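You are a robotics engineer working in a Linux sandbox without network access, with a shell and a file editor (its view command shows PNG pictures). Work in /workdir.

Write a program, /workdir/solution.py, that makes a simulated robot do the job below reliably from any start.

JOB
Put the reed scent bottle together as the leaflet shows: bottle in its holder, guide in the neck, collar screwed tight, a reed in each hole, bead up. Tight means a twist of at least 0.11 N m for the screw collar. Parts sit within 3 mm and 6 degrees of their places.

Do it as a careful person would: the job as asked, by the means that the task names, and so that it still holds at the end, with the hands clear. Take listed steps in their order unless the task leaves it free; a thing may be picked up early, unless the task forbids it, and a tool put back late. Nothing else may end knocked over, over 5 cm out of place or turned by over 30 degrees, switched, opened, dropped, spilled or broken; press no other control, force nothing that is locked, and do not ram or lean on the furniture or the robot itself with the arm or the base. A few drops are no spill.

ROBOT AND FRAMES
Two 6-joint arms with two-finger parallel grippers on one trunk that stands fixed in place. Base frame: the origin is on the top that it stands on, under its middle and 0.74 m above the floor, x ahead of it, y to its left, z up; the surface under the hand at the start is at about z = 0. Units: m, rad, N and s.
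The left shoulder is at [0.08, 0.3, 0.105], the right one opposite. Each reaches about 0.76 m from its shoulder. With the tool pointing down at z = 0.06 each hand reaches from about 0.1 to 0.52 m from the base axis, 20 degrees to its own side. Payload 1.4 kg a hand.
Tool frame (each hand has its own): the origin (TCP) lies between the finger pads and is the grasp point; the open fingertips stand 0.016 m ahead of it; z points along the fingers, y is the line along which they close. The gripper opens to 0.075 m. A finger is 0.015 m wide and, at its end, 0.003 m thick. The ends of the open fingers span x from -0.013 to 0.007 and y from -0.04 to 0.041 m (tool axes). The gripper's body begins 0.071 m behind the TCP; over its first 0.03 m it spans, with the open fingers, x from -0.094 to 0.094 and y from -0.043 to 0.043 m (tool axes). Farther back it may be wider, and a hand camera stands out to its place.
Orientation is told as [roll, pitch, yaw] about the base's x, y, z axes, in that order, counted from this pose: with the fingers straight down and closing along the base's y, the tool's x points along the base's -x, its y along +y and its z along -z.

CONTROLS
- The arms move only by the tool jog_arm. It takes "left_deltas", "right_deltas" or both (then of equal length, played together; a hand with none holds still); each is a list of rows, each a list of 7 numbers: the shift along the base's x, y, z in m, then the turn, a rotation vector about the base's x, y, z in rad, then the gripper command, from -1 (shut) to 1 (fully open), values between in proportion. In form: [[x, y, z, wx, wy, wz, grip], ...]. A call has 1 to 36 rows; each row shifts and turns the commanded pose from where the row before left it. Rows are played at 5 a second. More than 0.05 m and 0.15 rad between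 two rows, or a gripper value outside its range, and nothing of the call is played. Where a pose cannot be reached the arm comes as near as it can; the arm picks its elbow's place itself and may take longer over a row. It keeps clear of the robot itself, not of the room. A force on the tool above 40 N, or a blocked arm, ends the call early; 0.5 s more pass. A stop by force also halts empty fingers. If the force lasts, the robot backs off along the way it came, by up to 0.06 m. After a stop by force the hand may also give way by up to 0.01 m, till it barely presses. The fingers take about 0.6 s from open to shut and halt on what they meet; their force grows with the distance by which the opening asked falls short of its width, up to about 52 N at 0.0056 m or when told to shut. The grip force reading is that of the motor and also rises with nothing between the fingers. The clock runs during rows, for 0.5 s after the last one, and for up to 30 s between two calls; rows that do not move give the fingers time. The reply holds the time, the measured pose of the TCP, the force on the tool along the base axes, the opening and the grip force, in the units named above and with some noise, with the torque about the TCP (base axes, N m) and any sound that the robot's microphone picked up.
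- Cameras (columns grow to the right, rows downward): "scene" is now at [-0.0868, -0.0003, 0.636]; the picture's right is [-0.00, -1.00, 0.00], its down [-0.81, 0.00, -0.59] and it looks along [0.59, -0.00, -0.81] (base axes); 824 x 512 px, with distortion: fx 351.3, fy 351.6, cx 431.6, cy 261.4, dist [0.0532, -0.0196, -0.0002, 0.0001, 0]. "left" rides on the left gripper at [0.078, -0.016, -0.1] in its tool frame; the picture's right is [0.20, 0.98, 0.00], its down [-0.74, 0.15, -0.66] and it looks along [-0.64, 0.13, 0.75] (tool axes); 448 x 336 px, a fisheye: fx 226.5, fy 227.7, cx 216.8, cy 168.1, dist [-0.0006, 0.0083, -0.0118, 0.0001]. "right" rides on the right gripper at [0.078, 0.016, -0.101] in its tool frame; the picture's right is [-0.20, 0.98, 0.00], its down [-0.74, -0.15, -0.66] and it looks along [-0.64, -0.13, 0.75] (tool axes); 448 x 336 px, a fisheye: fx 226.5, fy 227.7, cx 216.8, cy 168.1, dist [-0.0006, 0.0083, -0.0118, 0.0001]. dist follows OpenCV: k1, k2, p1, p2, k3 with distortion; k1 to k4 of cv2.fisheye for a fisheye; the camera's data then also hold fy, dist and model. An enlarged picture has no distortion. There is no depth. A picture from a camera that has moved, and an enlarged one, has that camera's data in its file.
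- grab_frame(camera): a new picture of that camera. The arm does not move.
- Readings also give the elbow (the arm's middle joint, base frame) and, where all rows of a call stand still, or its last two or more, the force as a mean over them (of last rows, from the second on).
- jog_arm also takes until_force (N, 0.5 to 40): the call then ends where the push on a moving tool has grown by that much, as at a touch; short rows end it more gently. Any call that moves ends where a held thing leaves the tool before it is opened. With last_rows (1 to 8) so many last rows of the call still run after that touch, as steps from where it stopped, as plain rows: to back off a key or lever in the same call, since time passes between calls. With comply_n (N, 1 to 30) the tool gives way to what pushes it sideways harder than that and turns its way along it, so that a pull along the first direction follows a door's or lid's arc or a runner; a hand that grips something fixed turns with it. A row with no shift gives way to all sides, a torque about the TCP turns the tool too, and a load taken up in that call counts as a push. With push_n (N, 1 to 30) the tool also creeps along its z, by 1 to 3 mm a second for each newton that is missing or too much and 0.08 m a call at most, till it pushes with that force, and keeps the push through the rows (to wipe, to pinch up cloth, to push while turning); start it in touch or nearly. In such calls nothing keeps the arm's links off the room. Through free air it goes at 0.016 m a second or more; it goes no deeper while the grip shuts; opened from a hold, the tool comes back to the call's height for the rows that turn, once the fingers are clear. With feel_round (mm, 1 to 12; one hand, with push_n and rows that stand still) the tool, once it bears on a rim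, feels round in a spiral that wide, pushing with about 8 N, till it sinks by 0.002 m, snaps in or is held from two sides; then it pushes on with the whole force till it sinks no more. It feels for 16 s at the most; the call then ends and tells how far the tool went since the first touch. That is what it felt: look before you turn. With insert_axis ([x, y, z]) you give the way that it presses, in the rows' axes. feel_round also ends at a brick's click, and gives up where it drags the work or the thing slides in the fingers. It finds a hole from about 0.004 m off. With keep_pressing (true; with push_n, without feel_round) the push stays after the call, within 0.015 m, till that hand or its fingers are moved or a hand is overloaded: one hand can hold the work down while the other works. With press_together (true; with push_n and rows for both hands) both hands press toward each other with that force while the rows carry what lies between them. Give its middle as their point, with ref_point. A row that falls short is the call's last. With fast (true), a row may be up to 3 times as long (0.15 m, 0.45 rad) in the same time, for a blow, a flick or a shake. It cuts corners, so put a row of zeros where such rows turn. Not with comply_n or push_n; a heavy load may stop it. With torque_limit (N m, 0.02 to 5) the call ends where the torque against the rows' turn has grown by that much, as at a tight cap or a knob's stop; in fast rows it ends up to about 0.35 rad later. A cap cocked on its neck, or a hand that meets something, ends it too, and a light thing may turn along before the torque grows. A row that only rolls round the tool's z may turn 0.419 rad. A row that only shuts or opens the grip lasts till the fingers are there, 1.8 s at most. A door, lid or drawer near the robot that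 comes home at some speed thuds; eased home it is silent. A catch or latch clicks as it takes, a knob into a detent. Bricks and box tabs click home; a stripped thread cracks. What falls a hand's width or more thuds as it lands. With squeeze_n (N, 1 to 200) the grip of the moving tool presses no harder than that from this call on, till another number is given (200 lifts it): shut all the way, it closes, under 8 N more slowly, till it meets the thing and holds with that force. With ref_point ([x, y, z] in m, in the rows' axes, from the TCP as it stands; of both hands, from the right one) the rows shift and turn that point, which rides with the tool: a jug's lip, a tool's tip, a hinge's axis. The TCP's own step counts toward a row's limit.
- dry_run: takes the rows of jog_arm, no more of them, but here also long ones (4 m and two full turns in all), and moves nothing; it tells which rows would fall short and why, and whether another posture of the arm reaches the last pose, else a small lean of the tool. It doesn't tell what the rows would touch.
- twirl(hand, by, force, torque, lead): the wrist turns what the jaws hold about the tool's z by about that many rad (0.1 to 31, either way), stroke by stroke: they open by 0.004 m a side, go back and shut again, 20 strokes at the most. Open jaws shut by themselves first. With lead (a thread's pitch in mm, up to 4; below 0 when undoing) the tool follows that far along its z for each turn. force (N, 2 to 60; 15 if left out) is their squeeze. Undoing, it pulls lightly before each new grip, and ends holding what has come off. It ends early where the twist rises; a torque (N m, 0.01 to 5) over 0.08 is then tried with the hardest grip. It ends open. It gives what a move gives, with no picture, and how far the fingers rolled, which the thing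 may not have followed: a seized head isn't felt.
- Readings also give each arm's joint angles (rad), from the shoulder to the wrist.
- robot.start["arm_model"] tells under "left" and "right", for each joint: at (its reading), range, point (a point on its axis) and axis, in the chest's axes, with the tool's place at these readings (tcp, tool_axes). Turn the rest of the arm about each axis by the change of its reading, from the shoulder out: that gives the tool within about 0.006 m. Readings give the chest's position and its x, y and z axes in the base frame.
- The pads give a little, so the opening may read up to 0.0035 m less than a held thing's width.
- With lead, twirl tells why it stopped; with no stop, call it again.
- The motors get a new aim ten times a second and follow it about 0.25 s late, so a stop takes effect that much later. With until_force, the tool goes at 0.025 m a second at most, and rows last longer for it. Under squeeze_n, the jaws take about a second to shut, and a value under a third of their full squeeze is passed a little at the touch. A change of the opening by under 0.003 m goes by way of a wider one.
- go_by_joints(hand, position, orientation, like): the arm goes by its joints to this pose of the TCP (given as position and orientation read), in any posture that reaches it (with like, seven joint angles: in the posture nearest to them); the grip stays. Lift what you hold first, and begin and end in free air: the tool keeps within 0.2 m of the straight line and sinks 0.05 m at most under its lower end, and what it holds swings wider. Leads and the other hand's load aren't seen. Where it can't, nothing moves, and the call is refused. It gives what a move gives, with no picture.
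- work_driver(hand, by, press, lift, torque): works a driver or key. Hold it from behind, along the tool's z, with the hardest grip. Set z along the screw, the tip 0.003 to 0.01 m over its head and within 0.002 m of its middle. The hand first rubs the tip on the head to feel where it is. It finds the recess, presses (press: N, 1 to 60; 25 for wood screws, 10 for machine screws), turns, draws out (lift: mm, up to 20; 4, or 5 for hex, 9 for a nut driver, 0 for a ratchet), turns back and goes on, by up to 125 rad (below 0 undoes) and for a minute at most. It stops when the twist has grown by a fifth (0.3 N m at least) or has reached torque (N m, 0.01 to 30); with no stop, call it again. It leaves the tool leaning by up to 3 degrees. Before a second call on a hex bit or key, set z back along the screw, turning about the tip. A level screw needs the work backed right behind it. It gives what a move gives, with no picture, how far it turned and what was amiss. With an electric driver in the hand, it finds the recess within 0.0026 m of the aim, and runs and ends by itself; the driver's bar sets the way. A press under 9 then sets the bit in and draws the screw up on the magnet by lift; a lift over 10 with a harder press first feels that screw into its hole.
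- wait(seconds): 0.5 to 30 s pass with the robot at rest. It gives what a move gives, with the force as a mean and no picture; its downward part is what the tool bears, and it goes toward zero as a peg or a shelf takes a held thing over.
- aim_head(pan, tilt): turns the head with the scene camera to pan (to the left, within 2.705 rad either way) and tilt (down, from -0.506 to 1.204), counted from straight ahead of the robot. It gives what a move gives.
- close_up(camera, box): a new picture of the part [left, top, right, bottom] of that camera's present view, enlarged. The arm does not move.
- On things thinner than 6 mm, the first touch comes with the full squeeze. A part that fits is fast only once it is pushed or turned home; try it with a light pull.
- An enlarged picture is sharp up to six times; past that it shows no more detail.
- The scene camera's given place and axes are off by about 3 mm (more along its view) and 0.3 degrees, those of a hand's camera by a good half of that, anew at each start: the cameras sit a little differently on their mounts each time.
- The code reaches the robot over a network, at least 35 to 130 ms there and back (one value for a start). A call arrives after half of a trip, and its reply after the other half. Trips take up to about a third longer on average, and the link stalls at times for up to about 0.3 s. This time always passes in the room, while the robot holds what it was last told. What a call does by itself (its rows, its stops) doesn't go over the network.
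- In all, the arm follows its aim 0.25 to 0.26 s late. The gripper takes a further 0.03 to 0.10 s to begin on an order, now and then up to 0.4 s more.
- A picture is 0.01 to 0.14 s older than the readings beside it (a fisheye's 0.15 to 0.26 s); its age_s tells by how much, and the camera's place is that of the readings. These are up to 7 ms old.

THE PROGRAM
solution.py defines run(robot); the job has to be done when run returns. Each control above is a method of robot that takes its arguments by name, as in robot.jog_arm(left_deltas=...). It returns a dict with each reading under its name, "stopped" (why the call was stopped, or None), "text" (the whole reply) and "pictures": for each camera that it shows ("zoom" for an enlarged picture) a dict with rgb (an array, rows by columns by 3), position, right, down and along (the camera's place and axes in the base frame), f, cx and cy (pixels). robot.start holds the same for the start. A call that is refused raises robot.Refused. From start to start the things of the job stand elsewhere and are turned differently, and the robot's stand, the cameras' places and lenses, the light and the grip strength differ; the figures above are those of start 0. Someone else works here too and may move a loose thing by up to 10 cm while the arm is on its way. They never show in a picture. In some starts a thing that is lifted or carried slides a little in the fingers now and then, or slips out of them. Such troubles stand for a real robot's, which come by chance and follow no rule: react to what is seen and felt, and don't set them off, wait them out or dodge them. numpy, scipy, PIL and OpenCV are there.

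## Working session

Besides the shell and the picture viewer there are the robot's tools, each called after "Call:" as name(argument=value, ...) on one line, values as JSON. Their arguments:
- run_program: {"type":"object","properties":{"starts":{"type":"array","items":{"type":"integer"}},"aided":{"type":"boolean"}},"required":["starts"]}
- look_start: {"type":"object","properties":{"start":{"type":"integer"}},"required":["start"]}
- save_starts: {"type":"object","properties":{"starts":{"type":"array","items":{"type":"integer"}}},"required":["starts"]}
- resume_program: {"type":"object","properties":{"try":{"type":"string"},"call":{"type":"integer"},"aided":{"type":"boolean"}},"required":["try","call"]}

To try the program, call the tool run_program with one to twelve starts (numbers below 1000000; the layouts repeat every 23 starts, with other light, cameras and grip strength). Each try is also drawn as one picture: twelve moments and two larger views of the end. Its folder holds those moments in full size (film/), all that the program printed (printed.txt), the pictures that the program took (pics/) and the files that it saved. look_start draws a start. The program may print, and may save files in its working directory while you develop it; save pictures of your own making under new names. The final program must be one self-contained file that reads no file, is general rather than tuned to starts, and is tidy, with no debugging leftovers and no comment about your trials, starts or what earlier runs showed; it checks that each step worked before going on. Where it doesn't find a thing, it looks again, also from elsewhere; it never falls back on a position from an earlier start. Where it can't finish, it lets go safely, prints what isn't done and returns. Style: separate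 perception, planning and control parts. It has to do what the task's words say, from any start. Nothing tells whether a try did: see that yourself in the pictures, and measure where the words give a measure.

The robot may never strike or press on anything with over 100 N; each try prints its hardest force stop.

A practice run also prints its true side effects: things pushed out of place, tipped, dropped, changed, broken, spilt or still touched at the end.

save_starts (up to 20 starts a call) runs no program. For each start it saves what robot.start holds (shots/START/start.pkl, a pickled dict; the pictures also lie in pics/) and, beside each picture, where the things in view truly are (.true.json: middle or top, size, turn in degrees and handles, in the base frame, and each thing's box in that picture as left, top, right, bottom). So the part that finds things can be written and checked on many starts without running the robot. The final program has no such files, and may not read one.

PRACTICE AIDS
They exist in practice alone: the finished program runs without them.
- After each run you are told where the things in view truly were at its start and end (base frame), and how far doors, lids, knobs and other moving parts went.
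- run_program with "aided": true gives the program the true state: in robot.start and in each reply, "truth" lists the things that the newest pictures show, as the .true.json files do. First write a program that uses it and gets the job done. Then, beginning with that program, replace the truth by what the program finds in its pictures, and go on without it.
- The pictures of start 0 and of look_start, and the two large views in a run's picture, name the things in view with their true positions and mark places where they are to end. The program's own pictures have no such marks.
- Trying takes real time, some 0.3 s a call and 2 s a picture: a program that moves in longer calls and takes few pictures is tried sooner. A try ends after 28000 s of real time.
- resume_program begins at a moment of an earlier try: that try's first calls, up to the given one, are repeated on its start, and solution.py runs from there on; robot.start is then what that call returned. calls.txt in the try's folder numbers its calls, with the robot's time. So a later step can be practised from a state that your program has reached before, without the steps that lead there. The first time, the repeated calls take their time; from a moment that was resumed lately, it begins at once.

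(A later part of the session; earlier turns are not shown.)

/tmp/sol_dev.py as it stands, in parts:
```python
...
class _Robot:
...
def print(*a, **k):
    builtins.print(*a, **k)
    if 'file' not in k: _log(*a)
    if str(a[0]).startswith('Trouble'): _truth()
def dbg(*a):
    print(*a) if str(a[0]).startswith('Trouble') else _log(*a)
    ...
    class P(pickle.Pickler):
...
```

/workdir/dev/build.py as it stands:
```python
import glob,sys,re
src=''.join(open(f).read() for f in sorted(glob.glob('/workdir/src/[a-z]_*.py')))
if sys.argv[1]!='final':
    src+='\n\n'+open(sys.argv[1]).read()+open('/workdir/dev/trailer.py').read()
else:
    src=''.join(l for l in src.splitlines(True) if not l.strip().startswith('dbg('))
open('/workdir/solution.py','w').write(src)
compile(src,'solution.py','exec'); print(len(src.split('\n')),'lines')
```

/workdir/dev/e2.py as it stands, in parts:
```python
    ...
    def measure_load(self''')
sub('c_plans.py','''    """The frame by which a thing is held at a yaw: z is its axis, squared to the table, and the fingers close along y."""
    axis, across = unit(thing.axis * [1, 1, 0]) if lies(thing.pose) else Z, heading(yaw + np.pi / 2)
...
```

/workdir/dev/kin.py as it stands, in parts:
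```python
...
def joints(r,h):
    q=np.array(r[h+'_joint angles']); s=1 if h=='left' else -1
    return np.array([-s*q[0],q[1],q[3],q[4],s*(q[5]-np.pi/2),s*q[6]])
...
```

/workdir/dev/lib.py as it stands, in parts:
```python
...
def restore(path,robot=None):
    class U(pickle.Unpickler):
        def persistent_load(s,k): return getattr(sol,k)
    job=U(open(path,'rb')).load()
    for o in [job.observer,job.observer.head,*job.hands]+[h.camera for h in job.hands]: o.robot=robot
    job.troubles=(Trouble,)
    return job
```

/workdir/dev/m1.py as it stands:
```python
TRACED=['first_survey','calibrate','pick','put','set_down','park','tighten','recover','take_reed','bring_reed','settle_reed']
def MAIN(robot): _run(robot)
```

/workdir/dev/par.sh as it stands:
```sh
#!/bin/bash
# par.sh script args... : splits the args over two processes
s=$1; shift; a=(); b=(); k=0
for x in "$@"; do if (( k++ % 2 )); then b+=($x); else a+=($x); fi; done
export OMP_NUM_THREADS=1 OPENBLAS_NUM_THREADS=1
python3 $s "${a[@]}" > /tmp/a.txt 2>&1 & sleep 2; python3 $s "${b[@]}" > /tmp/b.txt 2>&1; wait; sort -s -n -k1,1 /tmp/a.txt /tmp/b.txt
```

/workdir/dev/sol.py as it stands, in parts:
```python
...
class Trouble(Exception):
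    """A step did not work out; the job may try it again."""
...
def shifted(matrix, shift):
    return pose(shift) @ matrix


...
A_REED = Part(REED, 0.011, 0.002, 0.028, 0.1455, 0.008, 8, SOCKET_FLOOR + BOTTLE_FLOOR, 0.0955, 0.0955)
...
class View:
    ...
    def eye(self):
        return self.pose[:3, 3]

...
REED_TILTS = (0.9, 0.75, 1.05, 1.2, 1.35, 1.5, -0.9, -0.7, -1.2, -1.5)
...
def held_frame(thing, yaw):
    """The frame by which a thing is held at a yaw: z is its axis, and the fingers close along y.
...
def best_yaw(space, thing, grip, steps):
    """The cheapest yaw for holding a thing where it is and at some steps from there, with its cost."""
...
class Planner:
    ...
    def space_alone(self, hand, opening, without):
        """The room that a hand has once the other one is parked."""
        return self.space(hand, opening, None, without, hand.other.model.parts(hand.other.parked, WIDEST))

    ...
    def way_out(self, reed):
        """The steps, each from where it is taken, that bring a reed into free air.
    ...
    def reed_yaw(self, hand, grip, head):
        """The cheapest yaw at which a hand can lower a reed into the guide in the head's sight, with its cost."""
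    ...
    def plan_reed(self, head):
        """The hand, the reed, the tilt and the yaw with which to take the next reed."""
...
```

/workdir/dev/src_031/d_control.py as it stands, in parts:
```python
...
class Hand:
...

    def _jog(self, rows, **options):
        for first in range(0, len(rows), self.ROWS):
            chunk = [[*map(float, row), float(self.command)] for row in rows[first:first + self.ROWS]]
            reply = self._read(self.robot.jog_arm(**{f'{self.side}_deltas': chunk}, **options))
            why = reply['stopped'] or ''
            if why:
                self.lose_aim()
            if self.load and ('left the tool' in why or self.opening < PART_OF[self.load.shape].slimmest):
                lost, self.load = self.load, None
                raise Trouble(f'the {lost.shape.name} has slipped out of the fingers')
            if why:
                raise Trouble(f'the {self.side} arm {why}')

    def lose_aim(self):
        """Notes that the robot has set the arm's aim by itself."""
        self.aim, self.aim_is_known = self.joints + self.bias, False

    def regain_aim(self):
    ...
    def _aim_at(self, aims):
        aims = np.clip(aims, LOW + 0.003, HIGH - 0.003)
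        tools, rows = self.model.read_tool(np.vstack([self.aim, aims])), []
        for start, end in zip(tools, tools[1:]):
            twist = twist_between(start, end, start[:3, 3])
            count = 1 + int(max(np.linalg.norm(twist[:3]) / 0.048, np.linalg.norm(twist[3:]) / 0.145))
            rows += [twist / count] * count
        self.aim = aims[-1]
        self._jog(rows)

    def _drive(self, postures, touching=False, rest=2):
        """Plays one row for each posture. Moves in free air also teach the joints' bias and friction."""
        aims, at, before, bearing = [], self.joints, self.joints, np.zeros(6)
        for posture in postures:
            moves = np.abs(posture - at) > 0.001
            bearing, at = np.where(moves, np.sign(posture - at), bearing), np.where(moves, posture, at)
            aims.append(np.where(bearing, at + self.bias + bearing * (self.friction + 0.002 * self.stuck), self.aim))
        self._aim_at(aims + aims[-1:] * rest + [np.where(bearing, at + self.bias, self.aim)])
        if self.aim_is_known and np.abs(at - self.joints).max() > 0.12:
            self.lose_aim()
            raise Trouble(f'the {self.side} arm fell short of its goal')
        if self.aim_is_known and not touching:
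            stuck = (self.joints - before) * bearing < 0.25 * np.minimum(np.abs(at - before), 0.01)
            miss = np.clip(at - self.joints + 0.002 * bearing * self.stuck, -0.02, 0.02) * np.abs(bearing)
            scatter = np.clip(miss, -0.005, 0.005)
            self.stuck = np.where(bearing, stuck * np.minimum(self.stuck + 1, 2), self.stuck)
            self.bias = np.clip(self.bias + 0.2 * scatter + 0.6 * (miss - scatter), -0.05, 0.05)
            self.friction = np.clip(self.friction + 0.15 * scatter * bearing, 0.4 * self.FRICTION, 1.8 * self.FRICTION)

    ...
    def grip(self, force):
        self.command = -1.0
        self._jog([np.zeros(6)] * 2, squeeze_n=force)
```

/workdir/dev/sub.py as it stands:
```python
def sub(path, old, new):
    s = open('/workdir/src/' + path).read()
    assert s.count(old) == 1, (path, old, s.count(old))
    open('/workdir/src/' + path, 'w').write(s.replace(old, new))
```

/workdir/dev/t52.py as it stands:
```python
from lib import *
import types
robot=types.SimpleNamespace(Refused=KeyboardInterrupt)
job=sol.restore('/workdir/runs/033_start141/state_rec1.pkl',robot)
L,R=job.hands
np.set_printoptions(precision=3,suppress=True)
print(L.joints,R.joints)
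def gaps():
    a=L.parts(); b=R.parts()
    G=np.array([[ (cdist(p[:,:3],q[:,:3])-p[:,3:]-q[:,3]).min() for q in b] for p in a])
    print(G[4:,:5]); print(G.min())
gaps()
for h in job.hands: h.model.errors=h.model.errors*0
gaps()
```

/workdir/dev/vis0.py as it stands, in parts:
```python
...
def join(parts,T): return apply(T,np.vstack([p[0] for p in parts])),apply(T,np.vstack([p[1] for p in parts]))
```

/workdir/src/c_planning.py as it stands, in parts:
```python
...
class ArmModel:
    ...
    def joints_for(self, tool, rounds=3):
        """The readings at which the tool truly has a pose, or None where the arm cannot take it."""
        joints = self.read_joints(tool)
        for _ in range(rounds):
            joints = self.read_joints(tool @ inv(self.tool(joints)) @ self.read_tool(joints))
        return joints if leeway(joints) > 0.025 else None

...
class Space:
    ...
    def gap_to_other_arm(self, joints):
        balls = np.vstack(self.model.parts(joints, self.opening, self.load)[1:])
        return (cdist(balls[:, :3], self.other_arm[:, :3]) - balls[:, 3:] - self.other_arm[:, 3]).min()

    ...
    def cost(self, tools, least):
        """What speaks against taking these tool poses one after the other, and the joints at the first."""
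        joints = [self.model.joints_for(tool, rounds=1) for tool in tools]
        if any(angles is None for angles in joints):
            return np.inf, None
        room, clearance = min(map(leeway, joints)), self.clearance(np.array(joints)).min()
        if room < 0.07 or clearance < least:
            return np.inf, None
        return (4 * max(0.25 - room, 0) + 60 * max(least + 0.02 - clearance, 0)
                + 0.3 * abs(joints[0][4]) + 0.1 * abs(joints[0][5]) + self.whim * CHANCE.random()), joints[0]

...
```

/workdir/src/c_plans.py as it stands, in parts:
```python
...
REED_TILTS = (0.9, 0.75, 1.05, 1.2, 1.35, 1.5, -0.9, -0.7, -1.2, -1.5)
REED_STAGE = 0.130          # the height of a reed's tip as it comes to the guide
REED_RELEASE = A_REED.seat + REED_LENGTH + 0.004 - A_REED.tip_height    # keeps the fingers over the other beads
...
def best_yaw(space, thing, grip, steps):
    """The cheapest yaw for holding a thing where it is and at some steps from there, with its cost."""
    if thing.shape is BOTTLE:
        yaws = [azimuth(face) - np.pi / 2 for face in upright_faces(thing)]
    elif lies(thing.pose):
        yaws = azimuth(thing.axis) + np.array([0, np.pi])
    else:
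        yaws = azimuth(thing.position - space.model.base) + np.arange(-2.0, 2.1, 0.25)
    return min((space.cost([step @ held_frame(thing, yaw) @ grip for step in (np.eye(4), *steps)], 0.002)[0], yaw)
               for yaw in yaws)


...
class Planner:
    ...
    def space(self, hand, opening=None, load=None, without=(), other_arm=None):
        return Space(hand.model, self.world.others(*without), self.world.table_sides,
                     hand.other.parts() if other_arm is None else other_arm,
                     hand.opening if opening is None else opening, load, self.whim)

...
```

```bash
cd /workdir/dev; sed -i 's/sol.restore(/restore(/' t52.py; python3 t52.py; cat /workdir/runs/034_start141/printed.txt | head -20
```

```text
[-1.443  0.633  0.844  0.648  0.045  0.012] [-0.81  -0.293  1.341  1.298  0.007  0.006]
[[0.205 0.077 0.051 0.074 0.165]
 [0.165 0.063 0.061 0.111 0.198]
 [0.134 0.048 0.051 0.097 0.176]
 [0.135 0.075 0.099 0.184 0.28 ]
 [0.101 0.086 0.145 0.205 0.239]
 [0.116 0.09  0.116 0.158 0.195]
 [0.079 0.055 0.118 0.188 0.238]
 [0.093 0.053 0.073 0.129 0.193]]
0.048201699199762325
[[0.207 0.059 0.027 0.051 0.162]
 [0.17  0.037 0.031 0.086 0.186]
 [0.136 0.023 0.02  0.066 0.162]
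 [0.126 0.048 0.071 0.161 0.267]
 [0.101 0.067 0.112 0.172 0.213]
 [0.114 0.068 0.084 0.122 0.174]
 [0.084 0.033 0.087 0.157 0.216]
 [0.097 0.027 0.04  0.097 0.179]]
0.019956773538510324
clock: 530.8
left_position: [0.1426, -0.2893, 0.2374]
left_orientation: [0.033, -1.023, -1.431]
left_ft_force: [0.1, 1.2, 1.3]
left_wrist_torque: [-0.07, 0.01, -0.05]
left_grip_width: 0.0277
left_gripper_force: 0.1
left_joint angles: [1.443, 0.625, 0.0, 0.859, 0.637, 1.614, 0.007]
left_elbow: [0.0839, 0.1249, 0.3174]
left hand out of reach, approached as far as the arm can: row 1 (row 1: the arm would meet the other arm; short by 0.006 m and 0.017 rad)
right_position: [0.2434, -0.4921, 0.3334]
right_orientation: [0.0, -0.796, -0.801]
right_ft_force: [-0.6, -0.1, -1.3]
right_wrist_torque: [-0.03, 0.02, -0.01]
right_grip_width: 0.0281
right_gripper_force: 0.0
right_joint angles: [-0.813, -0.295, 0.0, 1.339, 1.302, 1.562, -0.009]
right_elbow: [0.0221, -0.2622, 0.357]
left joints allow a turn about the tool's z of: [0.0, -1.396]
chest position: [-0.0001, -0.0002, 0.1048]
```

```bash
cd /workdir/dev; cat > t53.py <<'E'
import glob,re
n=0
for d in sorted(glob.glob('/workdir/runs/0[23]*_start*')):
    if int(d.split('/')[-1][:3])<24: continue
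    try: mv=open(d+'/moves.txt').read().splitlines(); calls=open(d+'/calls.txt').read().splitlines()
    except FileNotFoundError: continue
    T={}
    for l in calls:
        p=l.split()
        if p[0].isdigit(): T[int(p[0])]=float(p[1])
    if len(T)<100: continue
    for l in mv:
        p=l.split(); c,k=int(p[0]),int(p[3]); n+=1
        if k>30 or c not in T or c-1 not in T: continue
        if T[c]-T[c-1] < (k+2)*0.2+0.35: print(d.split('/')[-1], '%.1f'%(T[c]-T[c-1]), l[:150])
print(n)
E
python3 t53.py | tail -30
```

```text
033_start140 1.2 132 right 0 22 want [ 450.4  -18.1    6.     8.4    5.1 2837.1] miss [-2.9  3.7 -5.3  2.1 -1.7  1.1] bias [-1.4  2.2 -9.4 -0.  -2.4  4.4] fr [ 8.8 15.
033_start140 1.5 136 right 1 27 want [ -456.8    17.7    -7.4    -6.5    -2.2 -2842.4] miss [-6.3 -0.5 -5.5  7.   4.9 -3.7] bias [-1.4  2.2 -9.4 -0.  -2.4  4.4] fr [ 8
033_start140 1.2 139 right 0 22 want [ 445.1  -15.     3.5   12.6    5.7 2840.8] miss [-4.3 -2.  -1.8  5.5 -0.3  7.2] bias [-2.3  1.8 -9.8  1.3 -2.4  6.7] fr [ 8.2 15.
033_start141 1.8 106 right 1 28 want [ -344.      7.8     2.2    -9.2    -0.8 -2952.7] miss [-6.  -3.4  0.3 -1.1 -4.  -6.7] bias [-1.6  0.4 -6.1  1.4  0.1  3.3] fr [ 6
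033_start141 1.5 109 right 0 23 want [ 338.1   -9.6    3.9   -0.7   -3.1 2949.2] miss [ 3.8  2.7 -2.6 -0.7  2.1 -4.5] bias [-0.9  0.9 -6.6  1.2  0.3  2.4] fr [ 7.  20.
033_start141 1.8 114 right 1 28 want [ -340.3    12.1    -2.3     0.6    -4.7 -2959.1] miss [ -3.2   1.2  -1.4  -1.8   1.6 -15.5] bias [-0.9  0.9 -6.6  1.2  0.3  2.4] 
033_start141 1.6 117 right 0 23 want [ 341.7   -5.8    2.6   -2.3    0.7 2941.5] miss [-0.6 -2.8 -0.8  5.9 -0.9  3. ] bias [-1.   0.3 -6.8  2.2  0.3  3. ] fr [ 6.9 20.
033_start141 1.9 121 right 1 28 want [ -343.2     5.2    -0.1    -1.4    -1.6 -2953.6] miss [ -6.3   7.6 -11.9   5.8   2.4  -7.5] bias [-1.   0.3 -6.8  2.2  0.3  3. ] 
033_start141 1.6 124 right 0 23 want [ 336.    -0.1   -7.     4.3    3.7 2950.1] miss [-1.1  1.1 -0.8  6.3 -3.4  4.5] bias [-1.2  0.6 -6.9  3.4 -0.6  3.9] fr [ 6.7 20.
033_start141 0.8 256 left 1 6 want [ -0.9 -56.9  -3.1 -40.4   3.   -2.4] miss [ -1.  -56.3  -4.9 -39.1   3.9  -1.8] bias [ 1.   4.4  5.6 -1.7  1.1 -2.3] fr [ 7.3 18.9 
033_start141 1.8 270 left 1 6 want [ -1.1 -56.   -4.5 -39.9   5.4  -4. ] miss [ -0.5 -26.2 -13.2  20.1  -0.1   6. ] bias [-2.1  5.6 11.5  0.8 -3.5 -2.3] fr [ 7.  18.9 
033_start144 1.3 125 right 1 29 want [ -239.4    -2.6     4.6    -6.6    -1.7 -3058.2] miss [-4.6 -4.  -1.1  2.1  4.1 -5. ] bias [-0.1 -9.  -1.1 -0.9  1.4  1.7] fr [ 8
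033_start144 1.5 128 right 0 23 want [ 236.1   -9.3    5.7   -1.7    4.3 3054.3] miss [ 0.4 -0.7  6.  -1.  -5.5  2. ] bias [ -0.  -10.    0.5  -1.1   0.7   2.5] fr [ 8
033_start144 1.4 133 right 1 29 want [ -244.2     2.8     2.9    -6.9     4.4 -3055.6] miss [ -0.7   1.4  -5.    4.8  -9.  -12.1] bias [ -0.  -10.    1.4  -1.1   0.1  
033_start144 1.6 136 right 0 23 want [ 240.1   -3.3    1.     3.2   -8.9 3047.1] miss [ 1.4 -4.5  4.7 -4.6  1.5  0.8] bias [  0.2 -10.9   2.3  -2.    0.4   2.9] fr [ 8
033_start144 1.3 141 right 1 29 want [ -234.9     0.      4.1    -8.3    -5.1 -3070.7] miss [ -2.9   5.1 -11.5  11.3  -1.9 -14.6] bias [  0.2 -11.8   2.3  -2.    1.   
033_start144 1.6 144 right 0 23 want [ 235.6    1.5   -6.3    9.5    0.1 3045.9] miss [ 1.3  4.  -5.   6.5 -0.1 -0.8] bias [  0.5 -11.8   1.7  -1.1   1.    1.6] fr [ 8
033_start145 1.4 187 right 1 29 want [ -290.4     7.8    -2.6    -0.2    18.8 -3012. ] miss [  0.9   8.4  -8.1  10.8 -15.4 -16.1] bias [-2.  -9.4 -2.1 -3.2  5.6 10.1] 
033_start145 1.7 190 right 0 23 want [ 282.8    5.    -5.7   10.9  -14.5 3002. ] miss [-3.4  8.7 -4.7  4.5  2.   1. ] bias [-2.9 -6.1 -3.1 -2.4  5.8 10.3] fr [ 8.2 26.
033_start145 1.4 194 right 1 29 want [ -280.3    13.5    -1.4     0.2     2.  -3021.5] miss [  3.   15.5 -11.6  12.3 -11.8 -12.6] bias [-2.9 -6.1 -3.1 -2.4  5.8 10.3] 
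033_start145 1.6 197 right 0 23 want [ 283.1   13.    -9.9   12.1  -10.9 3005.3] miss [-1.6  6.  -8.5  4.8  2.3  3.9] bias [-3.3 -4.5 -5.  -1.8  6.1 11.1] fr [ 7.8 26.
033_start145 1.4 202 right 1 29 want [ -281.5    10.4    -5.8     5.2     0.7 -3020.6] miss [  4.5   5.8  -9.1  11.   -9.4 -17.5] bias [-3.3 -4.5 -5.  -2.6  6.1 11. ] 
033_start145 1.6 205 right 0 23 want [ 284.5    3.6   -7.6   10.8   -8.4 3002.5] miss [ 0.5  5.8 -7.1  1.3  1.  -1.5] bias [-3.4 -3.7 -5.6 -2.3  6.1 10.7] fr [ 7.8 25.
033_start151 1.4 120 right 1 29 want [ -244.4    -6.5    11.1    -6.     -0.2 -3054.9] miss [-1.8 -2.2 -2.2  0.9  2.2 -7.6] bias [ 2.2 -4.7 -5.   2.1  1.3 -0.1] fr [ 8
033_start151 1.5 123 right 0 23 want [ 243.6    2.5   -8.7    2.5    2.3 3049.1] miss [ 1.2  2.9 -5.9  7.8 -4.6 -0.3] bias [ 2.3 -4.1 -6.6  4.8  0.3 -0.2] fr [ 8.9 23.
033_start151 1.3 127 right 1 29 want [ -244.4    -1.5     6.7    -3.4    -3.  -3054. ] miss [-1.8 -1.6  0.  -4.1 12.9 -8. ] bias [ 2.3 -4.1 -6.6  4.8  0.3 -0.2] fr [ 8
033_start151 1.5 130 right 0 23 want [ 243.5    2.7   -5.9   -2.5   12.9 3046.7] miss [  0.9   6.8 -12.9  10.6  -1.7   0.6] bias [  2.3  -3.1 -11.1   9.2   0.   -0. ] 
033_start151 1.4 134 right 1 29 want [ -243.2    -0.5     4.5    -3.3    -2.  -3053.3] miss [ -1.9  -6.7   5.9  -5.7  10.8 -13.9] bias [  2.3  -3.1 -11.1   9.2   0.   
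033_start151 1.5 137 right 0 23 want [ 244.1   -2.7   -0.5   -3.6    8.8 3040.2] miss [  1.9   6.2 -12.1  10.4  -0.7  -0.5] bias [  2.6  -1.4 -16.4  13.4  -0.1  -0.1] 
10028
```

```bash
cd /workdir/dev; sed -i 's/if k>30/if k>15/' t53.py; python3 t53.py | cut -c1-170 | tail -20
```

```text
025_start65 1.8 133 right 1 10 want [   7.6  180.7 -231.6   37.7    1.7   -7.7] miss [-4.2  3.7 11.4 -6.   3.  -2. ] bias [ 2.1 -1.8 -6.1  4.1 -4.1  0.8] fr [10.  13.
025_start65 1.0 134 right 1 7 want [  -4.5  -33.8 -105.3  148.1    3.    -1.6] miss [  1.8 -12.7   0.6   1.   -0.5  -1.9] bias [ 2.1 -1.8 -6.1  4.1 -4.1  0.8] fr [10.
025_start65 2.0 139 right 0 9 want [  44.8 -175.7   60.7  111.2  -36.    -0.8] miss [-3.4 -0.8 -1.3  3.9  1.3 -0.3] bias [ 2.7 -3.6 -6.6  4.7 -3.8  1.5] fr [ 8.1 13.6
025_start65 0.9 142 right 0 2 want [  0.  -41.9  43.6 -26.3   2.7   0. ] miss [ 5.   1.3 -4.4  0.1 -5.8  1. ] bias [ 2.7 -3.3 -7.4  4.8 -5.3  1.5] fr [ 8.1 13.4 23.2 
025_start65 0.1 145 right 1 6 want [ 0.  53.9  0.   0.   0.   0. ] miss [-3.6  2.5  0.3 -0.5  3.4 -2.8] bias [ 2.7 -3.3 -7.4  4.8 -5.3  1.5] fr [ 8.1 13.4 23.2 30.1 1
025_start65 1.5 148 right 1 15 want [   9.3  -52.4  301.4 -273.6  -15.    -2. ] miss [-1.6 -1.7  0.1  0.6 -4.5 -0.1] bias [ 2.7 -3.3 -7.4  4.8 -5.3  1.5] fr [ 8.1 13.
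025_start65 1.6 150 right 0 6 want [  -2.     2.1 -159.   157.     2.     0. ] miss [ 3.6  1.2 -4.1  9.2 -2.5 -0.2] bias [ 3.6 -3.1 -8.3  8.3 -5.9  1.5] fr [ 7.5 13.6
025_start65 1.6 153 right 1 6 want [  -2.    32.2 -165.1  132.9    2.     0. ] miss [ 0.1  2.6 -2.8  3.7  0.9 -0.7] bias [ 3.6 -3.1 -8.3  8.3 -5.9  1.5] fr [ 7.5 13.6
025_start65 1.5 155 left 1 6 want [  40.9   25.8 -158.   109.6 -104.3  -10.2] miss [  3.2   0.5  10.1 -10.4   1.8  -1.2] bias [ 0.1 -3.5 -0.7  2.1 -2.4  0. ] fr [ 8.2
029_start129 0.8 89 right 0 2 want [  0.    0.   15.9 -21.5  -3.2   0. ] miss [  1.3  -0.4  10.8 -16.   -4.1   0.7] bias [ -0.2   2.5   5.9 -15.6  -1.6   0.6] fr [ 8.7
029_start129 0.8 90 right 0 2 want [ 0.   8.2  0.  -4.5  0.   4.9] miss [ 0.2  8.6 -0.8 -3.  -0.   4.6] bias [ -0.2   5.7   5.9 -16.2  -1.6   2.6] fr [ 8.7 25.  18.9 2
029_start129 0.9 91 right 0 2 want [ 0.   7.9  0.  -3.9  0.   3.8] miss [-0.3  7.8 -0.3 -3.5  0.1  4.1] bias [ -0.2   9.6   5.9 -16.9  -1.6   5.4] fr [ 8.7 25.8 18.9 2
029_start129 0.8 92 right 0 2 want [ 0.   7.6  0.  -3.8  0.   5. ] miss [ 0.   7.8 -0.7 -3.4 -0.   5. ] bias [ -0.2  14.6   5.9 -18.1  -1.6   8.8] fr [ 8.7 26.5 18.9 2
029_start129 0.8 93 right 0 2 want [ 0.   7.2  0.  -4.1  0.   4.8] miss [ 0.1  6.6  0.4 -4.9 -0.   4.8] bias [ -0.2  19.    5.9 -21.5  -1.6  12.1] fr [ 8.7 27.3 18.9 2
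029_start129 0.9 94 right 0 2 want [ 0.   6.9  0.  -4.4  0.   4.7] miss [ 0.   7.1 -0.7 -3.9 -0.   4.6] bias [ -0.2  23.7   5.9 -24.2  -1.6  15.3] fr [ 8.7 28.  18.9 2
029_start129 0.8 95 right 0 2 want [ 0.   6.6  0.  -4.7  0.   4.5] miss [-0.3  6.8  0.2 -5.1  0.1  4.8] bias [ -0.2  28.1   5.9 -27.7  -1.6  18.6] fr [ 8.7 28.8 18.9 2
029_start129 0.8 96 right 0 2 want [ 0.   6.9  0.  -4.9  0.   5.7] miss [-0.2  7.2 -0.8 -4.4  0.   5.9] bias [ -0.2  32.8   5.9 -30.7  -1.6  22.5] fr [ 8.7 29.5 18.9 2
033_start141 0.8 256 left 1 6 want [ -0.9 -56.9  -3.1 -40.4   3.   -2.4] miss [ -1.  -56.3  -4.9 -39.1   3.9  -1.8] bias [ 1.   4.4  5.6 -1.7  1.1 -2.3] fr [ 7.3 18.9 
033_start141 1.8 270 left 1 6 want [ -1.1 -56.   -4.5 -39.9   5.4  -4. ] miss [ -0.5 -26.2 -13.2  20.1  -0.1   6. ] bias [-2.1  5.6 11.5  0.8 -3.5 -2.3] fr [ 7.  18.9 
10028
```

```bash
cd /workdir/dev; python3 t53.py | awk '{print $1}' | sort | uniq -c; grep -n -E "^\[(8[0-9]|9[0-9]|10[0-9]) " /workdir/runs/029_start129/log.txt | cut -c1-200 | head -30; grep -E "^(8[4-9]) " /workdir/runs/029_start129/moves.txt | cut -c1-200; grep -n "WRIST_OUT" -r /workdir/dev/src_031/*.py | head -3; ls /workdir/dev | grep src_
```

```text
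     37 025_start65
      8 029_start129
      2 033_start141
      1 10028
112:[80 182s]   fit 075_guide_fit_any_yaw q 0.90 n 199 [-0.   0.1  0.  -1.6 -3.5 66.1] sd [0.4 0.1 0.5 4.1 4.4 4.2]
113:[80 182s]   fit 076_guide_fit_any_yaw q 0.91 n 200 [ -0.    0.1   0.1  -0.6  -3.8 -70.4] sd [0.4 0.1 0.5 4.1 4.4 4.2]
114:[82 182s]   fit 077_collar_fit_any_yaw q 0.95 n 147 [ 0.4  0.8  0.1  0.  -1.1 16.5] sd [ 0.1  0.   0.3  1.9  1.8 95.1]
115:[82 182s] find collar  [111.5  15.    9.5] q 0.95
116:[82 182s] collar right 0.15 1.4088040896886556 0.6096230942228411 None
117:[82 182s] calibrate right
118:[82 182s] pick right collar  
119:[85 194s]   fit 078_collar_register q 0.90 n 159 [-0.5  1.   1.7  8.9  2.9 -0.5] sd [ 0.1  0.1  0.2  3.1  3.9 80.2]
120:[87 197s]   fit 079_collar_register q 0.94 n 177 [ 0.2 -0.  -0.3  0.   2.1 -0.5] sd [ 0.   0.1  0.1  2.7  3.2 80.4]
121:[96 205s]   line_up 8 calls [ 0.6 -0.1 -3.8  0.  -0.2 -0.3] -> [ 0.6  0.6 -2.  -0.2 -1.1  1.6]
122:[97 208s]   grip width 48.1 force 20.6
123:[99 210s]   fit 080_collar_fitted q 0.93 n 152 [ 0.8 -0.2 -0.2 -1.6 -1.3  0.4] sd [0.1 0.1 0.1 2.5 2.9 7.9]
124:[99 210s]   fit 081_collar_fitted q 0.93 n 152 [ 0.8 -0.2 -0.1 -1.9 -1.2  0.4] sd [0.1 0.1 0.1 2.8 2.9 7.9]
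125:[99 210s] put right collar 
126:[101 216s]   fit 082_holder_register q 0.98 n 61 [-0.1  0.9 -0.   2.  -0.6 -2.1] sd [0.1 0.1 0.2 3.6 3.  1.7]
127:[101 216s]   fit 083_collar_fitted q 0.93 n 151 [ 0.1  0.  -0.2 -1.6 -1.6  0.5] sd [0.1 0.1 0.2 3.2 3.  7.9]
128:[101 216s]   fit 084_collar_fitted q 0.93 n 151 [ 0.1  0.1 -0.2 -1.3 -2.2  0.5] sd [0.2 0.1 0.2 3.4 3.4 7.9]
129:[103 219s]   fit 085_holder_register q 1.00 n 68 [ 0.2 -0.  -0.4 -0.5 -0.6 -0.2] sd [0.1 0.1 0.2 3.3 2.8 1.6]
130:[103 219s]   fit 086_collar_fitted q 0.88 n 142 [ 0.3  0.2  0.1 -1.9 -0.2  0.4] sd [0.1 0.1 0.2 3.4 3.1 7.9]
131:[103 219s]   fit 087_collar_fitted q 0.88 n 141 [ 0.3  0.2  0.1 -1.9 -0.1  0.4] sd [0.2 0.1 0.2 3.6 3.6 7.9]
132:[105 222s]   line_up 2 calls [  0.8  -2.7  -0.  -11.7 -18.7   5. ] -> [  0.3   0.   -0.   -2.2 -13.9 -22.3]
133:[106 222s]   fit 088_holder_register q 0.97 n 65 [ 0.6  0.2  0.3  0.5 -1.8  0.9] sd [0.1 0.1 0.2 3.1 2.9 1.6]
134:[106 222s]   fit 089_collar_fitted q 0.87 n 139 [ 0.2  0.5  0.3  0.1 -0.7  0.1] sd [0.1 0.1 0.2 3.4 3.2 7.9]
135:[106 222s]   fit 090_collar_fitted q 0.88 n 140 [ 0.2  0.5  0.3  0.5 -1.3  0.1] sd [0.2 0.1 0.2 3.6 3.6 7.9]
136:[106 222s]   line_up 0 calls [  0.5  -0.3  -0.   -2.1 -14.  -22. ] -> [  0.5  -0.3  -0.   -2.1 -14.  -22. ]
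137:[109 228s]   fit 091_holder_register q 1.00 n 78 [ 0.1 -0.4 -0.4 -0.6  1.4 -1.2] sd [0.1 0.1 0.2 3.1 2.2 1.5]
138:[109 228s]   fit 092_collar_fitted q 0.86 n 139 [-0.2 -0.2 -0.5 -4.1  3.8  0.3] sd [0.1 0.1 0.2 3.4 3.1 7.9]
139:[109 228s]   fit 093_collar_fitted q 0.86 n 140 [-0.3 -0.2 -0.5 -5.8  5.7  0.4] sd [0.2 0.1 0.2 3.6 3.5 7.9]
140:[109 228s] seen at [0.2 0.4 0.1]
84 right 0 28 want [2222.4  523.1  442.3 -346.1   36.9  -36.5] miss [ 0.5 -3.6 -0.6  2.  -0.5  4.2] bias [-0.5  0.6 -1.8 -1.6 -1.   0.4] fr [ 8.5 23.  17.6 21.9 19.4 10.1] F [-1.1, 0.1, -0.7]
86 right 0 5 want [   1.5   21.4   84.3 -110.8    1.7    3.3] miss [ 1.7  3.8 -1.9  1.8  1.4  0.2] bias [-0.2  1.4 -2.2 -1.2 -0.8  0.3] fr [ 8.7 23.5 17.4 21.6 19.5 10.1] F [-0.7, 0.1, 0.7]
88 right 0 4 want [  0.6  27.7  45.  -67.8   2.2   1.1] miss [ -1.6   5.2   9.4 -14.7   0.    1.4] bias [-0.2  2.5  1.4 -8.  -0.8  0.6] fr [ 8.7 24.3 18.1 22.4 19.5 10.3] F [-0.1, 0.2, 2.7]
89 right 0 2 want [  0.    0.   15.9 -21.5  -3.2   0. ] miss [  1.3  -0.4  10.8 -16.   -4.1   0.7] bias [ -0.2   2.5   5.9 -15.6  -1.6   0.6] fr [ 8.7 24.3 18.9 23.1 20.1 10.3] F [-0.4, 0.1, 1.9]
/workdir/dev/src_031/c_planning.py:216:    WRIST_OUT = 0.07    # nearer to the axis of its stand, the wrist does not follow its rows
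/workdir/dev/src_031/c_planning.py:240:                       self.model.wrist_out(joints) - self.WRIST_OUT], axis=0)
src_021
src_023
src_027
src_031
```

```bash
cd /workdir; cat > solution.py <<'E'
def run(robot):
    print('\n'.join(l for l in robot.start['text'].split('\n') if 'right' in l))
E
```

```text
(no output)
```

Call:
resume_program(try="runs/029_start129", call=90, aided=true)

```text
start 129: the program ran to its end; ended at 199 s after 0 calls; force stops 0; side effects: none; picture: runs/035_start129/film.png
truly, at the start (base frame, m): diffuser bottle middle [0.126, -0.086, 0.044], turned -180.0 degrees; reed guide middle [0.411, -0.175, 0.011], turned 114.0 degrees; diffuser reed middle [0.28, -0.292, 0.089], turned -83.0 degrees; diffuser reed middle [0.286, -0.327, 0.089], turned -86.0 degrees; diffuser reed middle [0.288, -0.359, 0.089], turned -83.0 degrees; diffuser reed middle [0.293, -0.393, 0.089], turned -83.0 degrees; diffuser reed middle [0.297, -0.427, 0.089], turned -83.0 degrees; screw collar middle [0.111, 0.016, 0.01], turned 152.0 degrees; reed rack middle [0.29, -0.359, 0.022], turned -83.0 degrees; leaflet middle [0.561, -0.081, 0.133], turned -90.0 degrees; bottle holder middle [0.3, -0.13, 0.016], turned -90.0 degrees
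truly, at the end (base frame, m): reed guide middle [0.3, -0.13, 0.102], turned 130.0 degrees; screw collar middle [0.111, 0.016, 0.01], turned 152.0 degrees; bottle holder middle [0.3, -0.13, 0.016], turned -90.0 degrees
right_position: [0.1009, 0.0214, 0.0281]
right_orientation: [0.045, -0.183, 1.384]
right_ft_force: [0.3, 0.4, 2.4]
right_wrist_torque: [-0.04, -0.06, -0.01]
right_grip_width: 0.0681
right_gripper_force: 0.0
right_joint angles: [1.419, 0.257, 0.0, 1.911, 0.789, 1.532, 0.035]
right_elbow: [0.0718, -0.2148, 0.3605]
right hand out of reach, approached as far as the arm can: row 1 (row 1: the arm would meet the robot's body; short by 0.008 m and 0.017 rad)
right joints allow a turn about the tool's z of: [0.873, 0.0]
```

```bash
cd /workdir/dev; cp -r ../src src_033; python3 - <<'E'
from sub import sub
sub('d_control.py','''    def _jog(self, rows, **options):
        for first in''','''    def _jog(self, rows, **options):
        """Plays rows. Tells whether the robot held the arm back, as it does to keep clear of itself."""
        for first in''')
sub('d_control.py','''            why = reply['stopped'] or ''
            if why:
                self.lose_aim()''','''            why, is_held_back = reply['stopped'] or '', 'out of reach' in reply['text']
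            if why or is_held_back:
                self.lose_aim()''')
sub('d_control.py','''                raise Trouble(f'the {self.side} arm {why}')
''','''                raise Trouble(f'the {self.side} arm {why}')
            if is_held_back:
                dbg('Trouble: held back', [line for line in reply['text'].splitlines() if 'out of reach' in line])
                return True
        return False
''')
sub('d_control.py','''        self.aim = aims[-1]
        self._jog(rows)''','''        self.aim = aims[-1]
        return self._jog(rows)''')
sub('d_control.py','''        self._aim_at(aims + aims[-1:] * rest + [np.where(bearing, at + self.bias, self.aim)])
        if self.aim_is_known and np.abs(at - self.joints).max() > 0.12:
''','''        is_held_back = self._aim_at(aims + aims[-1:] * rest + [np.where(bearing, at + self.bias, self.aim)])
        if np.abs(at - self.joints).max() > (0.04 if is_held_back else 0.12 if self.aim_is_known else np.inf):
''')
sub('c_planning.py','''        return (4 * max(0.25 - room, 0) + 60 * max(least + 0.02 - clearance, 0)
''','''        crowding = max(self.ARMS_APART - self.gap_to_other_arm(joints[0]), 0)
        return (4 * max(0.25 - room, 0) + 60 * max(least + 0.02 - clearance, 0) + 40 * crowding
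''')
sub('c_planning.py','''    WRIST_OUT = 0.07 ''','''    ARMS_APART = 0.07   # the robot keeps its arms apart by their readings, which are off by some centimetres
    WRIST_OUT = 0.07 ''')
E
cat > t54.py <<'E'
from lib import *
import types
robot=types.SimpleNamespace(Refused=KeyboardInterrupt)
job=restore('/workdir/runs/033_start141/state_rec1.pkl',robot)
L,R=job.hands; P=job.planner; W=job.world
L.joints=L.parked
for zero in (0,1):
  if zero:
    for h in job.hands: h.model.errors=h.model.errors*0
  for reed in W.reeds:
    for tilt in REED_TILTS[:6]:
        sp=P.space_alone(L,A_REED.opening,[reed])
        c,yaw=best_yaw(sp,reed,A_REED.grip(tilt),P.way_out(reed))
        if c<np.inf:
            T=held_frame(reed,yaw)@A_REED.grip(tilt)
            print(reed.position*1000,tilt,'cost %.2f'%c,'yaw %.2f'%yaw,'gap %.3f %.3f'%tuple(sp.gap_to_other_arm(L.model.joints_for(shifted(T,z*Z))) for z in (0,.055)), 'put %.2f'%P.reed_yaw(L,A_REED.grip(tilt),job.observer.head.lens.eye)[0])
  h,reed,tilt,yaw=P.plan_reed(job.observer.head.lens.eye); print(h.side,reed.position*1000,tilt,yaw)
E
python3 t54.py
```

```text
[ 165.4  -277.83    8.41] 0.9 cost 1.41 yaw -1.39 gap 0.041 0.047 put 0.01
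[ 165.4  -277.83    8.41] 1.05 cost 1.36 yaw -1.39 gap 0.042 0.045 put 0.01
[ 165.4  -277.83    8.41] 1.2 cost 1.21 yaw -1.39 gap 0.045 0.048 put 0.02
[ 165.4  -277.83    8.41] 1.35 cost 1.19 yaw -1.39 gap 0.045 0.053 put 0.10
[ 165.4  -277.83    8.41] 1.5 cost 1.16 yaw -1.39 gap 0.045 0.052 put 0.11
[ 182.36 -306.06    8.  ] 1.05 cost 2.18 yaw -1.87 gap 0.059 0.073 put 0.01
[ 182.36 -306.06    8.  ] 1.2 cost 1.60 yaw -2.12 gap 0.060 0.073 put 0.02
[ 182.36 -306.06    8.  ] 1.35 cost 1.55 yaw -2.12 gap 0.059 0.073 put 0.10
[ 182.36 -306.06    8.  ] 1.5 cost 1.40 yaw -2.37 gap 0.060 0.073 put 0.11
left [ 165.4  -277.83    8.41] 1.2 -1.3903795970320434
[ 165.4  -277.83    8.41] 0.9 cost 1.58 yaw -1.39 gap 0.036 0.042 put 0.00
[ 165.4  -277.83    8.41] 1.05 cost 1.52 yaw -1.39 gap 0.038 0.041 put 0.00
[ 165.4  -277.83    8.41] 1.2 cost 1.36 yaw -1.39 gap 0.041 0.043 put 0.00
[ 165.4  -277.83    8.41] 1.35 cost 1.33 yaw -1.39 gap 0.041 0.049 put 0.07
[ 165.4  -277.83    8.41] 1.5 cost 1.29 yaw -1.39 gap 0.041 0.049 put 0.12
[ 182.36 -306.06    8.  ] 1.05 cost 2.23 yaw -1.37 gap 0.044 0.050 put 0.00
[ 182.36 -306.06    8.  ] 1.2 cost 1.92 yaw -1.87 gap 0.056 0.069 put 0.00
[ 182.36 -306.06    8.  ] 1.35 cost 1.62 yaw -2.12 gap 0.057 0.069 put 0.07
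[ 182.36 -306.06    8.  ] 1.5 cost 1.46 yaw -2.37 gap 0.057 0.070 put 0.12
left [ 165.4  -277.83    8.41] 1.2 -1.3903795970320434
```

```bash
cd /workdir; python3 dev/build.py dev/m1.py; cd dev; time ./par.sh t33.py $(seq 0 22)
```

```text
2738 lines
0 39s 241 bl0.15 gl0.30 cl0.30 rr0.90  0.14 0.5 rr0.90  0.14 0.5 rr0.90  0.20 0.5 rr0.90  0.20 0.5 rr0.90  0.23 0.5
1 33s 231 br0.15 gr0.15 cr0.30 rr0.75  0.17 0.9 rr0.90  0.18 0.9 rr0.75  0.23 0.9 rr0.75  0.24 0.9 rr0.75  0.27 0.9 !32 
2 30s 235 br0.00 gr0.15 cr0.30 rr0.75  0.62 0.4 rr0.75  0.65 0.4 rr0.75  0.66 0.4 rr0.75  0.71 0.4 rr0.75  0.72 0.4
3 46s 239 br0.00 gr0.15 cr0.15 rr0.75  0.34 0.6 rr0.75  0.34 0.6 rl1.20  0.41 1.9 rl1.05  0.46 1.9 rl1.20  1.91 1.9
4 39s 232 br0.00 gr0.15 cr0.15 rr0.90  0.34 1.0 rr0.90  0.35 1.0 rr0.90  0.41 1.0 rr0.90  0.40 1.0 !32 !28  rr0.90  0.44 1.0
5 42s 239 br0.30 gr0.15 cr0.15 rr0.90  0.15 0.6 rr0.90  0.16 0.6 rr0.90  0.20 0.6 rr0.90  0.22 0.6 rr0.90  0.25 0.6
6 31s 239 bl0.30 gr0.30 cl0.45 rr0.90  0.12 0.5 rr0.90  0.14 0.5 rr0.90  0.16 0.5 rr0.90  0.20 0.5 rr0.90  0.22 0.5
7 31s 242 bl0.80 gr0.15 cr0.30 rr0.90  0.11 1.0 rr0.90  0.14 1.0 rr0.90  0.15 1.0 rr0.90  0.20 1.0 rr0.90  0.20 1.0
8 38s 235 br0.15 gr0.30 cr0.45 rr0.90  0.11 0.7 rr0.90  0.14 0.7 rr0.90  0.15 0.7 rr0.90  0.20 0.7 rr0.90  0.20 0.7
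9 30s 233 bl0.00 gl0.15 cl0.15 rr0.90 !32 !28   -0.0 0.2 rr0.90  -0.0 0.2 rr0.90  -0.0 0.2 rr0.90  -0.0 0.2 rr0.90  0.04 0.2
10 35s 235 br0.30 gr0.15 cr0.15 rr0.75  0.18 1.0 rr0.75  0.20 1.0 rr0.75  0.23 1.0 rr0.90  0.26 1.0 rr0.90  0.29 1.0
11 35s 240 br0.15 gr0.15 cr0.15 rr0.90  -0.0 1.6 rr0.90  -0.0 1.6 rr0.90  0.00 1.6 rr0.90  0.03 1.6 rr0.90  0.05 1.6
12 26s 242 br0.00 gr0.15 cr0.15 rr0.90  0.15 0.6 rr0.90  0.16 0.6 rr0.90  0.21 0.6 rr0.90  0.22 0.6 rr0.90  0.25 0.6
13 40s 236 bl0.15 gr0.30 !32  cr0.30 rr0.90  0.31 0.4 rr0.90  0.33 0.4 rr0.90  0.36 0.4 rr0.90  0.39 0.4 rr0.90  0.41 0.4
14 28s 242 br0.00 gr0.15 cr0.15 rr0.90  0.13 0.3 rr0.90  0.17 0.3 rr0.90  0.17 0.3 rr0.90  0.23 0.3 rr0.90  0.23 0.3 !32 
15 31s 242 br0.15 gr0.30 cr0.15 rr0.90  0.12 1.0 rr0.90  0.12 1.0 rr0.90  0.17 1.0 rr0.90  0.18 1.0 rr0.90  0.21 1.0
16 27s 237 bl0.15 gl0.15 cl0.15 rr0.90  0.02 0.4 rr0.90  0.05 0.4 rr0.90  0.05 0.4 rr0.90  0.11 0.4 rr0.90  0.11 0.4
17 42s 237 br0.15 gr0.30 cl0.45 rr0.90  0.12 0.5 rr0.90  0.13 0.5 rr0.90  0.18 0.5 rr0.90  0.19 0.5 rr0.90  0.22 0.5
18 47s 241 bl0.15 gl0.15 cl0.30 rr0.90 !32 !28   0.02 0.4 rr0.90  0.04 0.4 rr0.90  0.07 0.4 rr0.90  0.10 0.4 rr0.90  0.12 0.4
19 31s 256 br0.30 gl0.30 cr0.15 rr1.50    0.45 0.2 rr1.50    0.45 0.2 rr1.50    0.51 0.2 rr1.50    0.51 0.2 rr1.50    0.54 0.2
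20 42s 240 br0.15 gr0.15 cr0.15 rr0.90  0.13 0.3 rr0.90  0.17 0.3 rr0.90  0.17 0.3 rr1.05  0.23 0.3 !32 !28  rr0.90  0.23 0.3 !32 
21 34s 240 bl0.30 gr0.15 cr0.30 rr0.90  0.35 0.3 rr0.90  0.37 0.3 rr0.90  0.40 0.3 rr0.90  0.43 0.3 rr0.90  0.45 0.3
22 21s 247 bl0.15 gl0.15 cl0.30 rr0.90  0.02 0.4 rr0.90  0.04 0.4 rr0.90  0.06 0.4 rr0.90  0.10 0.4 rr0.90  0.11 0.4
real	7m6.084s
user	12m57.270s
sys	0m1.624s
```

```bash
cd /workdir/dev; diff -r src_033 ../src; python3 - <<'E'
from sub import sub
sub('c_planning.py','''        crowding = max(self.ARMS_APART - self.gap_to_other_arm(joints[0]), 0)
        return (4 * max(0.25 - room, 0) + 60 * max(least + 0.02 - clearance, 0) + 40 * crowding
''','''        return (4 * max(0.25 - room, 0) + 60 * max(least + 0.02 - clearance, 0)
''')
sub('c_planning.py','''    ARMS_APART = 0.07   # the robot keeps its arms apart by their readings, which are off by some centimetres
''','')
sub('c_plans.py','''    return min((space.cost([step @ held_frame(thing, yaw) @ grip for step in (np.eye(4), *steps)], 0.002)[0], yaw)
               for yaw in yaws)
''','''
    def cost_at(yaw):
        cost, joints = space.cost([step @ held_frame(thing, yaw) @ grip for step in (np.eye(4), *steps)], 0.002)
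        return cost if joints is None else cost + 40 * max(ARMS_APART - space.gap_to_other_arm(joints), 0)

    return min((cost_at(yaw), yaw) for yaw in yaws)
''')
sub('c_plans.py','''REED_STAGE = ''','''ARMS_APART = 0.07           # the robot keeps its arms apart by their readings, which are some centimetres off
REED_STAGE = ''')
E
python3 t54.py | tail -3; cd /workdir; python3 dev/build.py dev/m1.py; cd dev; time ./par.sh t33.py 3 19 2 13 7 10
```

```text
diff -r src_033/c_planning.py ../src/c_planning.py
215a216
>     ARMS_APART = 0.07   # the robot keeps its arms apart by their readings, which are off by some centimetres
250c251,252
<         return (4 * max(0.25 - room, 0) + 60 * max(least + 0.02 - clearance, 0)
---
>         crowding = max(self.ARMS_APART - self.gap_to_other_arm(joints[0]), 0)
>         return (4 * max(0.25 - room, 0) + 60 * max(least + 0.02 - clearance, 0) + 40 * crowding
diff -r src_033/d_control.py ../src/d_control.py
72a73
>         """Plays rows. Tells whether the robot held the arm back, as it does to keep clear of itself."""
76,77c77,78
<             why = reply['stopped'] or ''
<             if why:
---
>             why, is_held_back = reply['stopped'] or '', 'out of reach' in reply['text']
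>             if why or is_held_back:
83a85,88
>             if is_held_back:
>                 dbg('Trouble: held back', [line for line in reply['text'].splitlines() if 'out of reach' in line])
>                 return True
>         return False
111c116
<         self._jog(rows)
---
>         return self._jog(rows)
120,121c125,126
<         self._aim_at(aims + aims[-1:] * rest + [np.where(bearing, at + self.bias, self.aim)])
<         if self.aim_is_known and np.abs(at - self.joints).max() > 0.12:
---
>         is_held_back = self._aim_at(aims + aims[-1:] * rest + [np.where(bearing, at + self.bias, self.aim)])
>         if np.abs(at - self.joints).max() > (0.04 if is_held_back else 0.12 if self.aim_is_known else np.inf):
[ 182.36 -306.06    8.  ] 1.35 cost 1.62 yaw -2.12 gap 0.057 0.069 put 0.07
[ 182.36 -306.06    8.  ] 1.5 cost 1.46 yaw -2.37 gap 0.057 0.070 put 0.12
left [ 165.4  -277.83    8.41] 1.2 -1.3903795970320434
2741 lines
2 18s 235 br0.00 gr0.15 cr0.30 rr0.75  -0.0 0.4 rr0.75  -0.0 0.4 rr0.75  0.01 0.4 rr0.75  0.06 0.4 rr0.75  0.07 0.4
3 22s 239 br0.00 gr0.15 cr0.15 rr0.75  0.01 0.6 rr0.75  0.03 0.6 rl1.20  0.00 1.6 rl1.05  0.06 1.6 rl1.20  0.10 1.6
7 16s 240 bl0.80 gr0.15 cr0.30 rr0.90  -0.1 1.0 rr0.90  -0.0 1.0 rr0.90  -0.0 1.0 rr0.90  -0.0 1.0 rr0.90  0.00 1.0
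10 17s 235 br0.30 gr0.15 cr0.15 rr0.75  -0.0 1.0 rr0.75  -0.0 1.0 rr0.75  0.02 1.0 rr0.90  0.06 1.0 rr0.90  0.07 1.0
13 34s 242 bl0.15 gr0.30 !32  cr0.30 rr0.90  -0.0 0.4 rr0.90  -0.0 0.4 rr0.90  -0.0 0.4 rr0.90  0.04 0.4 rr0.90  0.04 0.4
19 19s 262 br0.30 gl0.30 cr0.15 rr1.50    0.12 0.2 rr1.50    0.16 0.2 rr1.50    0.16 0.2 rr1.50    0.21 0.2 rr1.50    0.22 0.2 !32 
real	1m13.859s
user	2m12.647s
sys	0m0.660s
```

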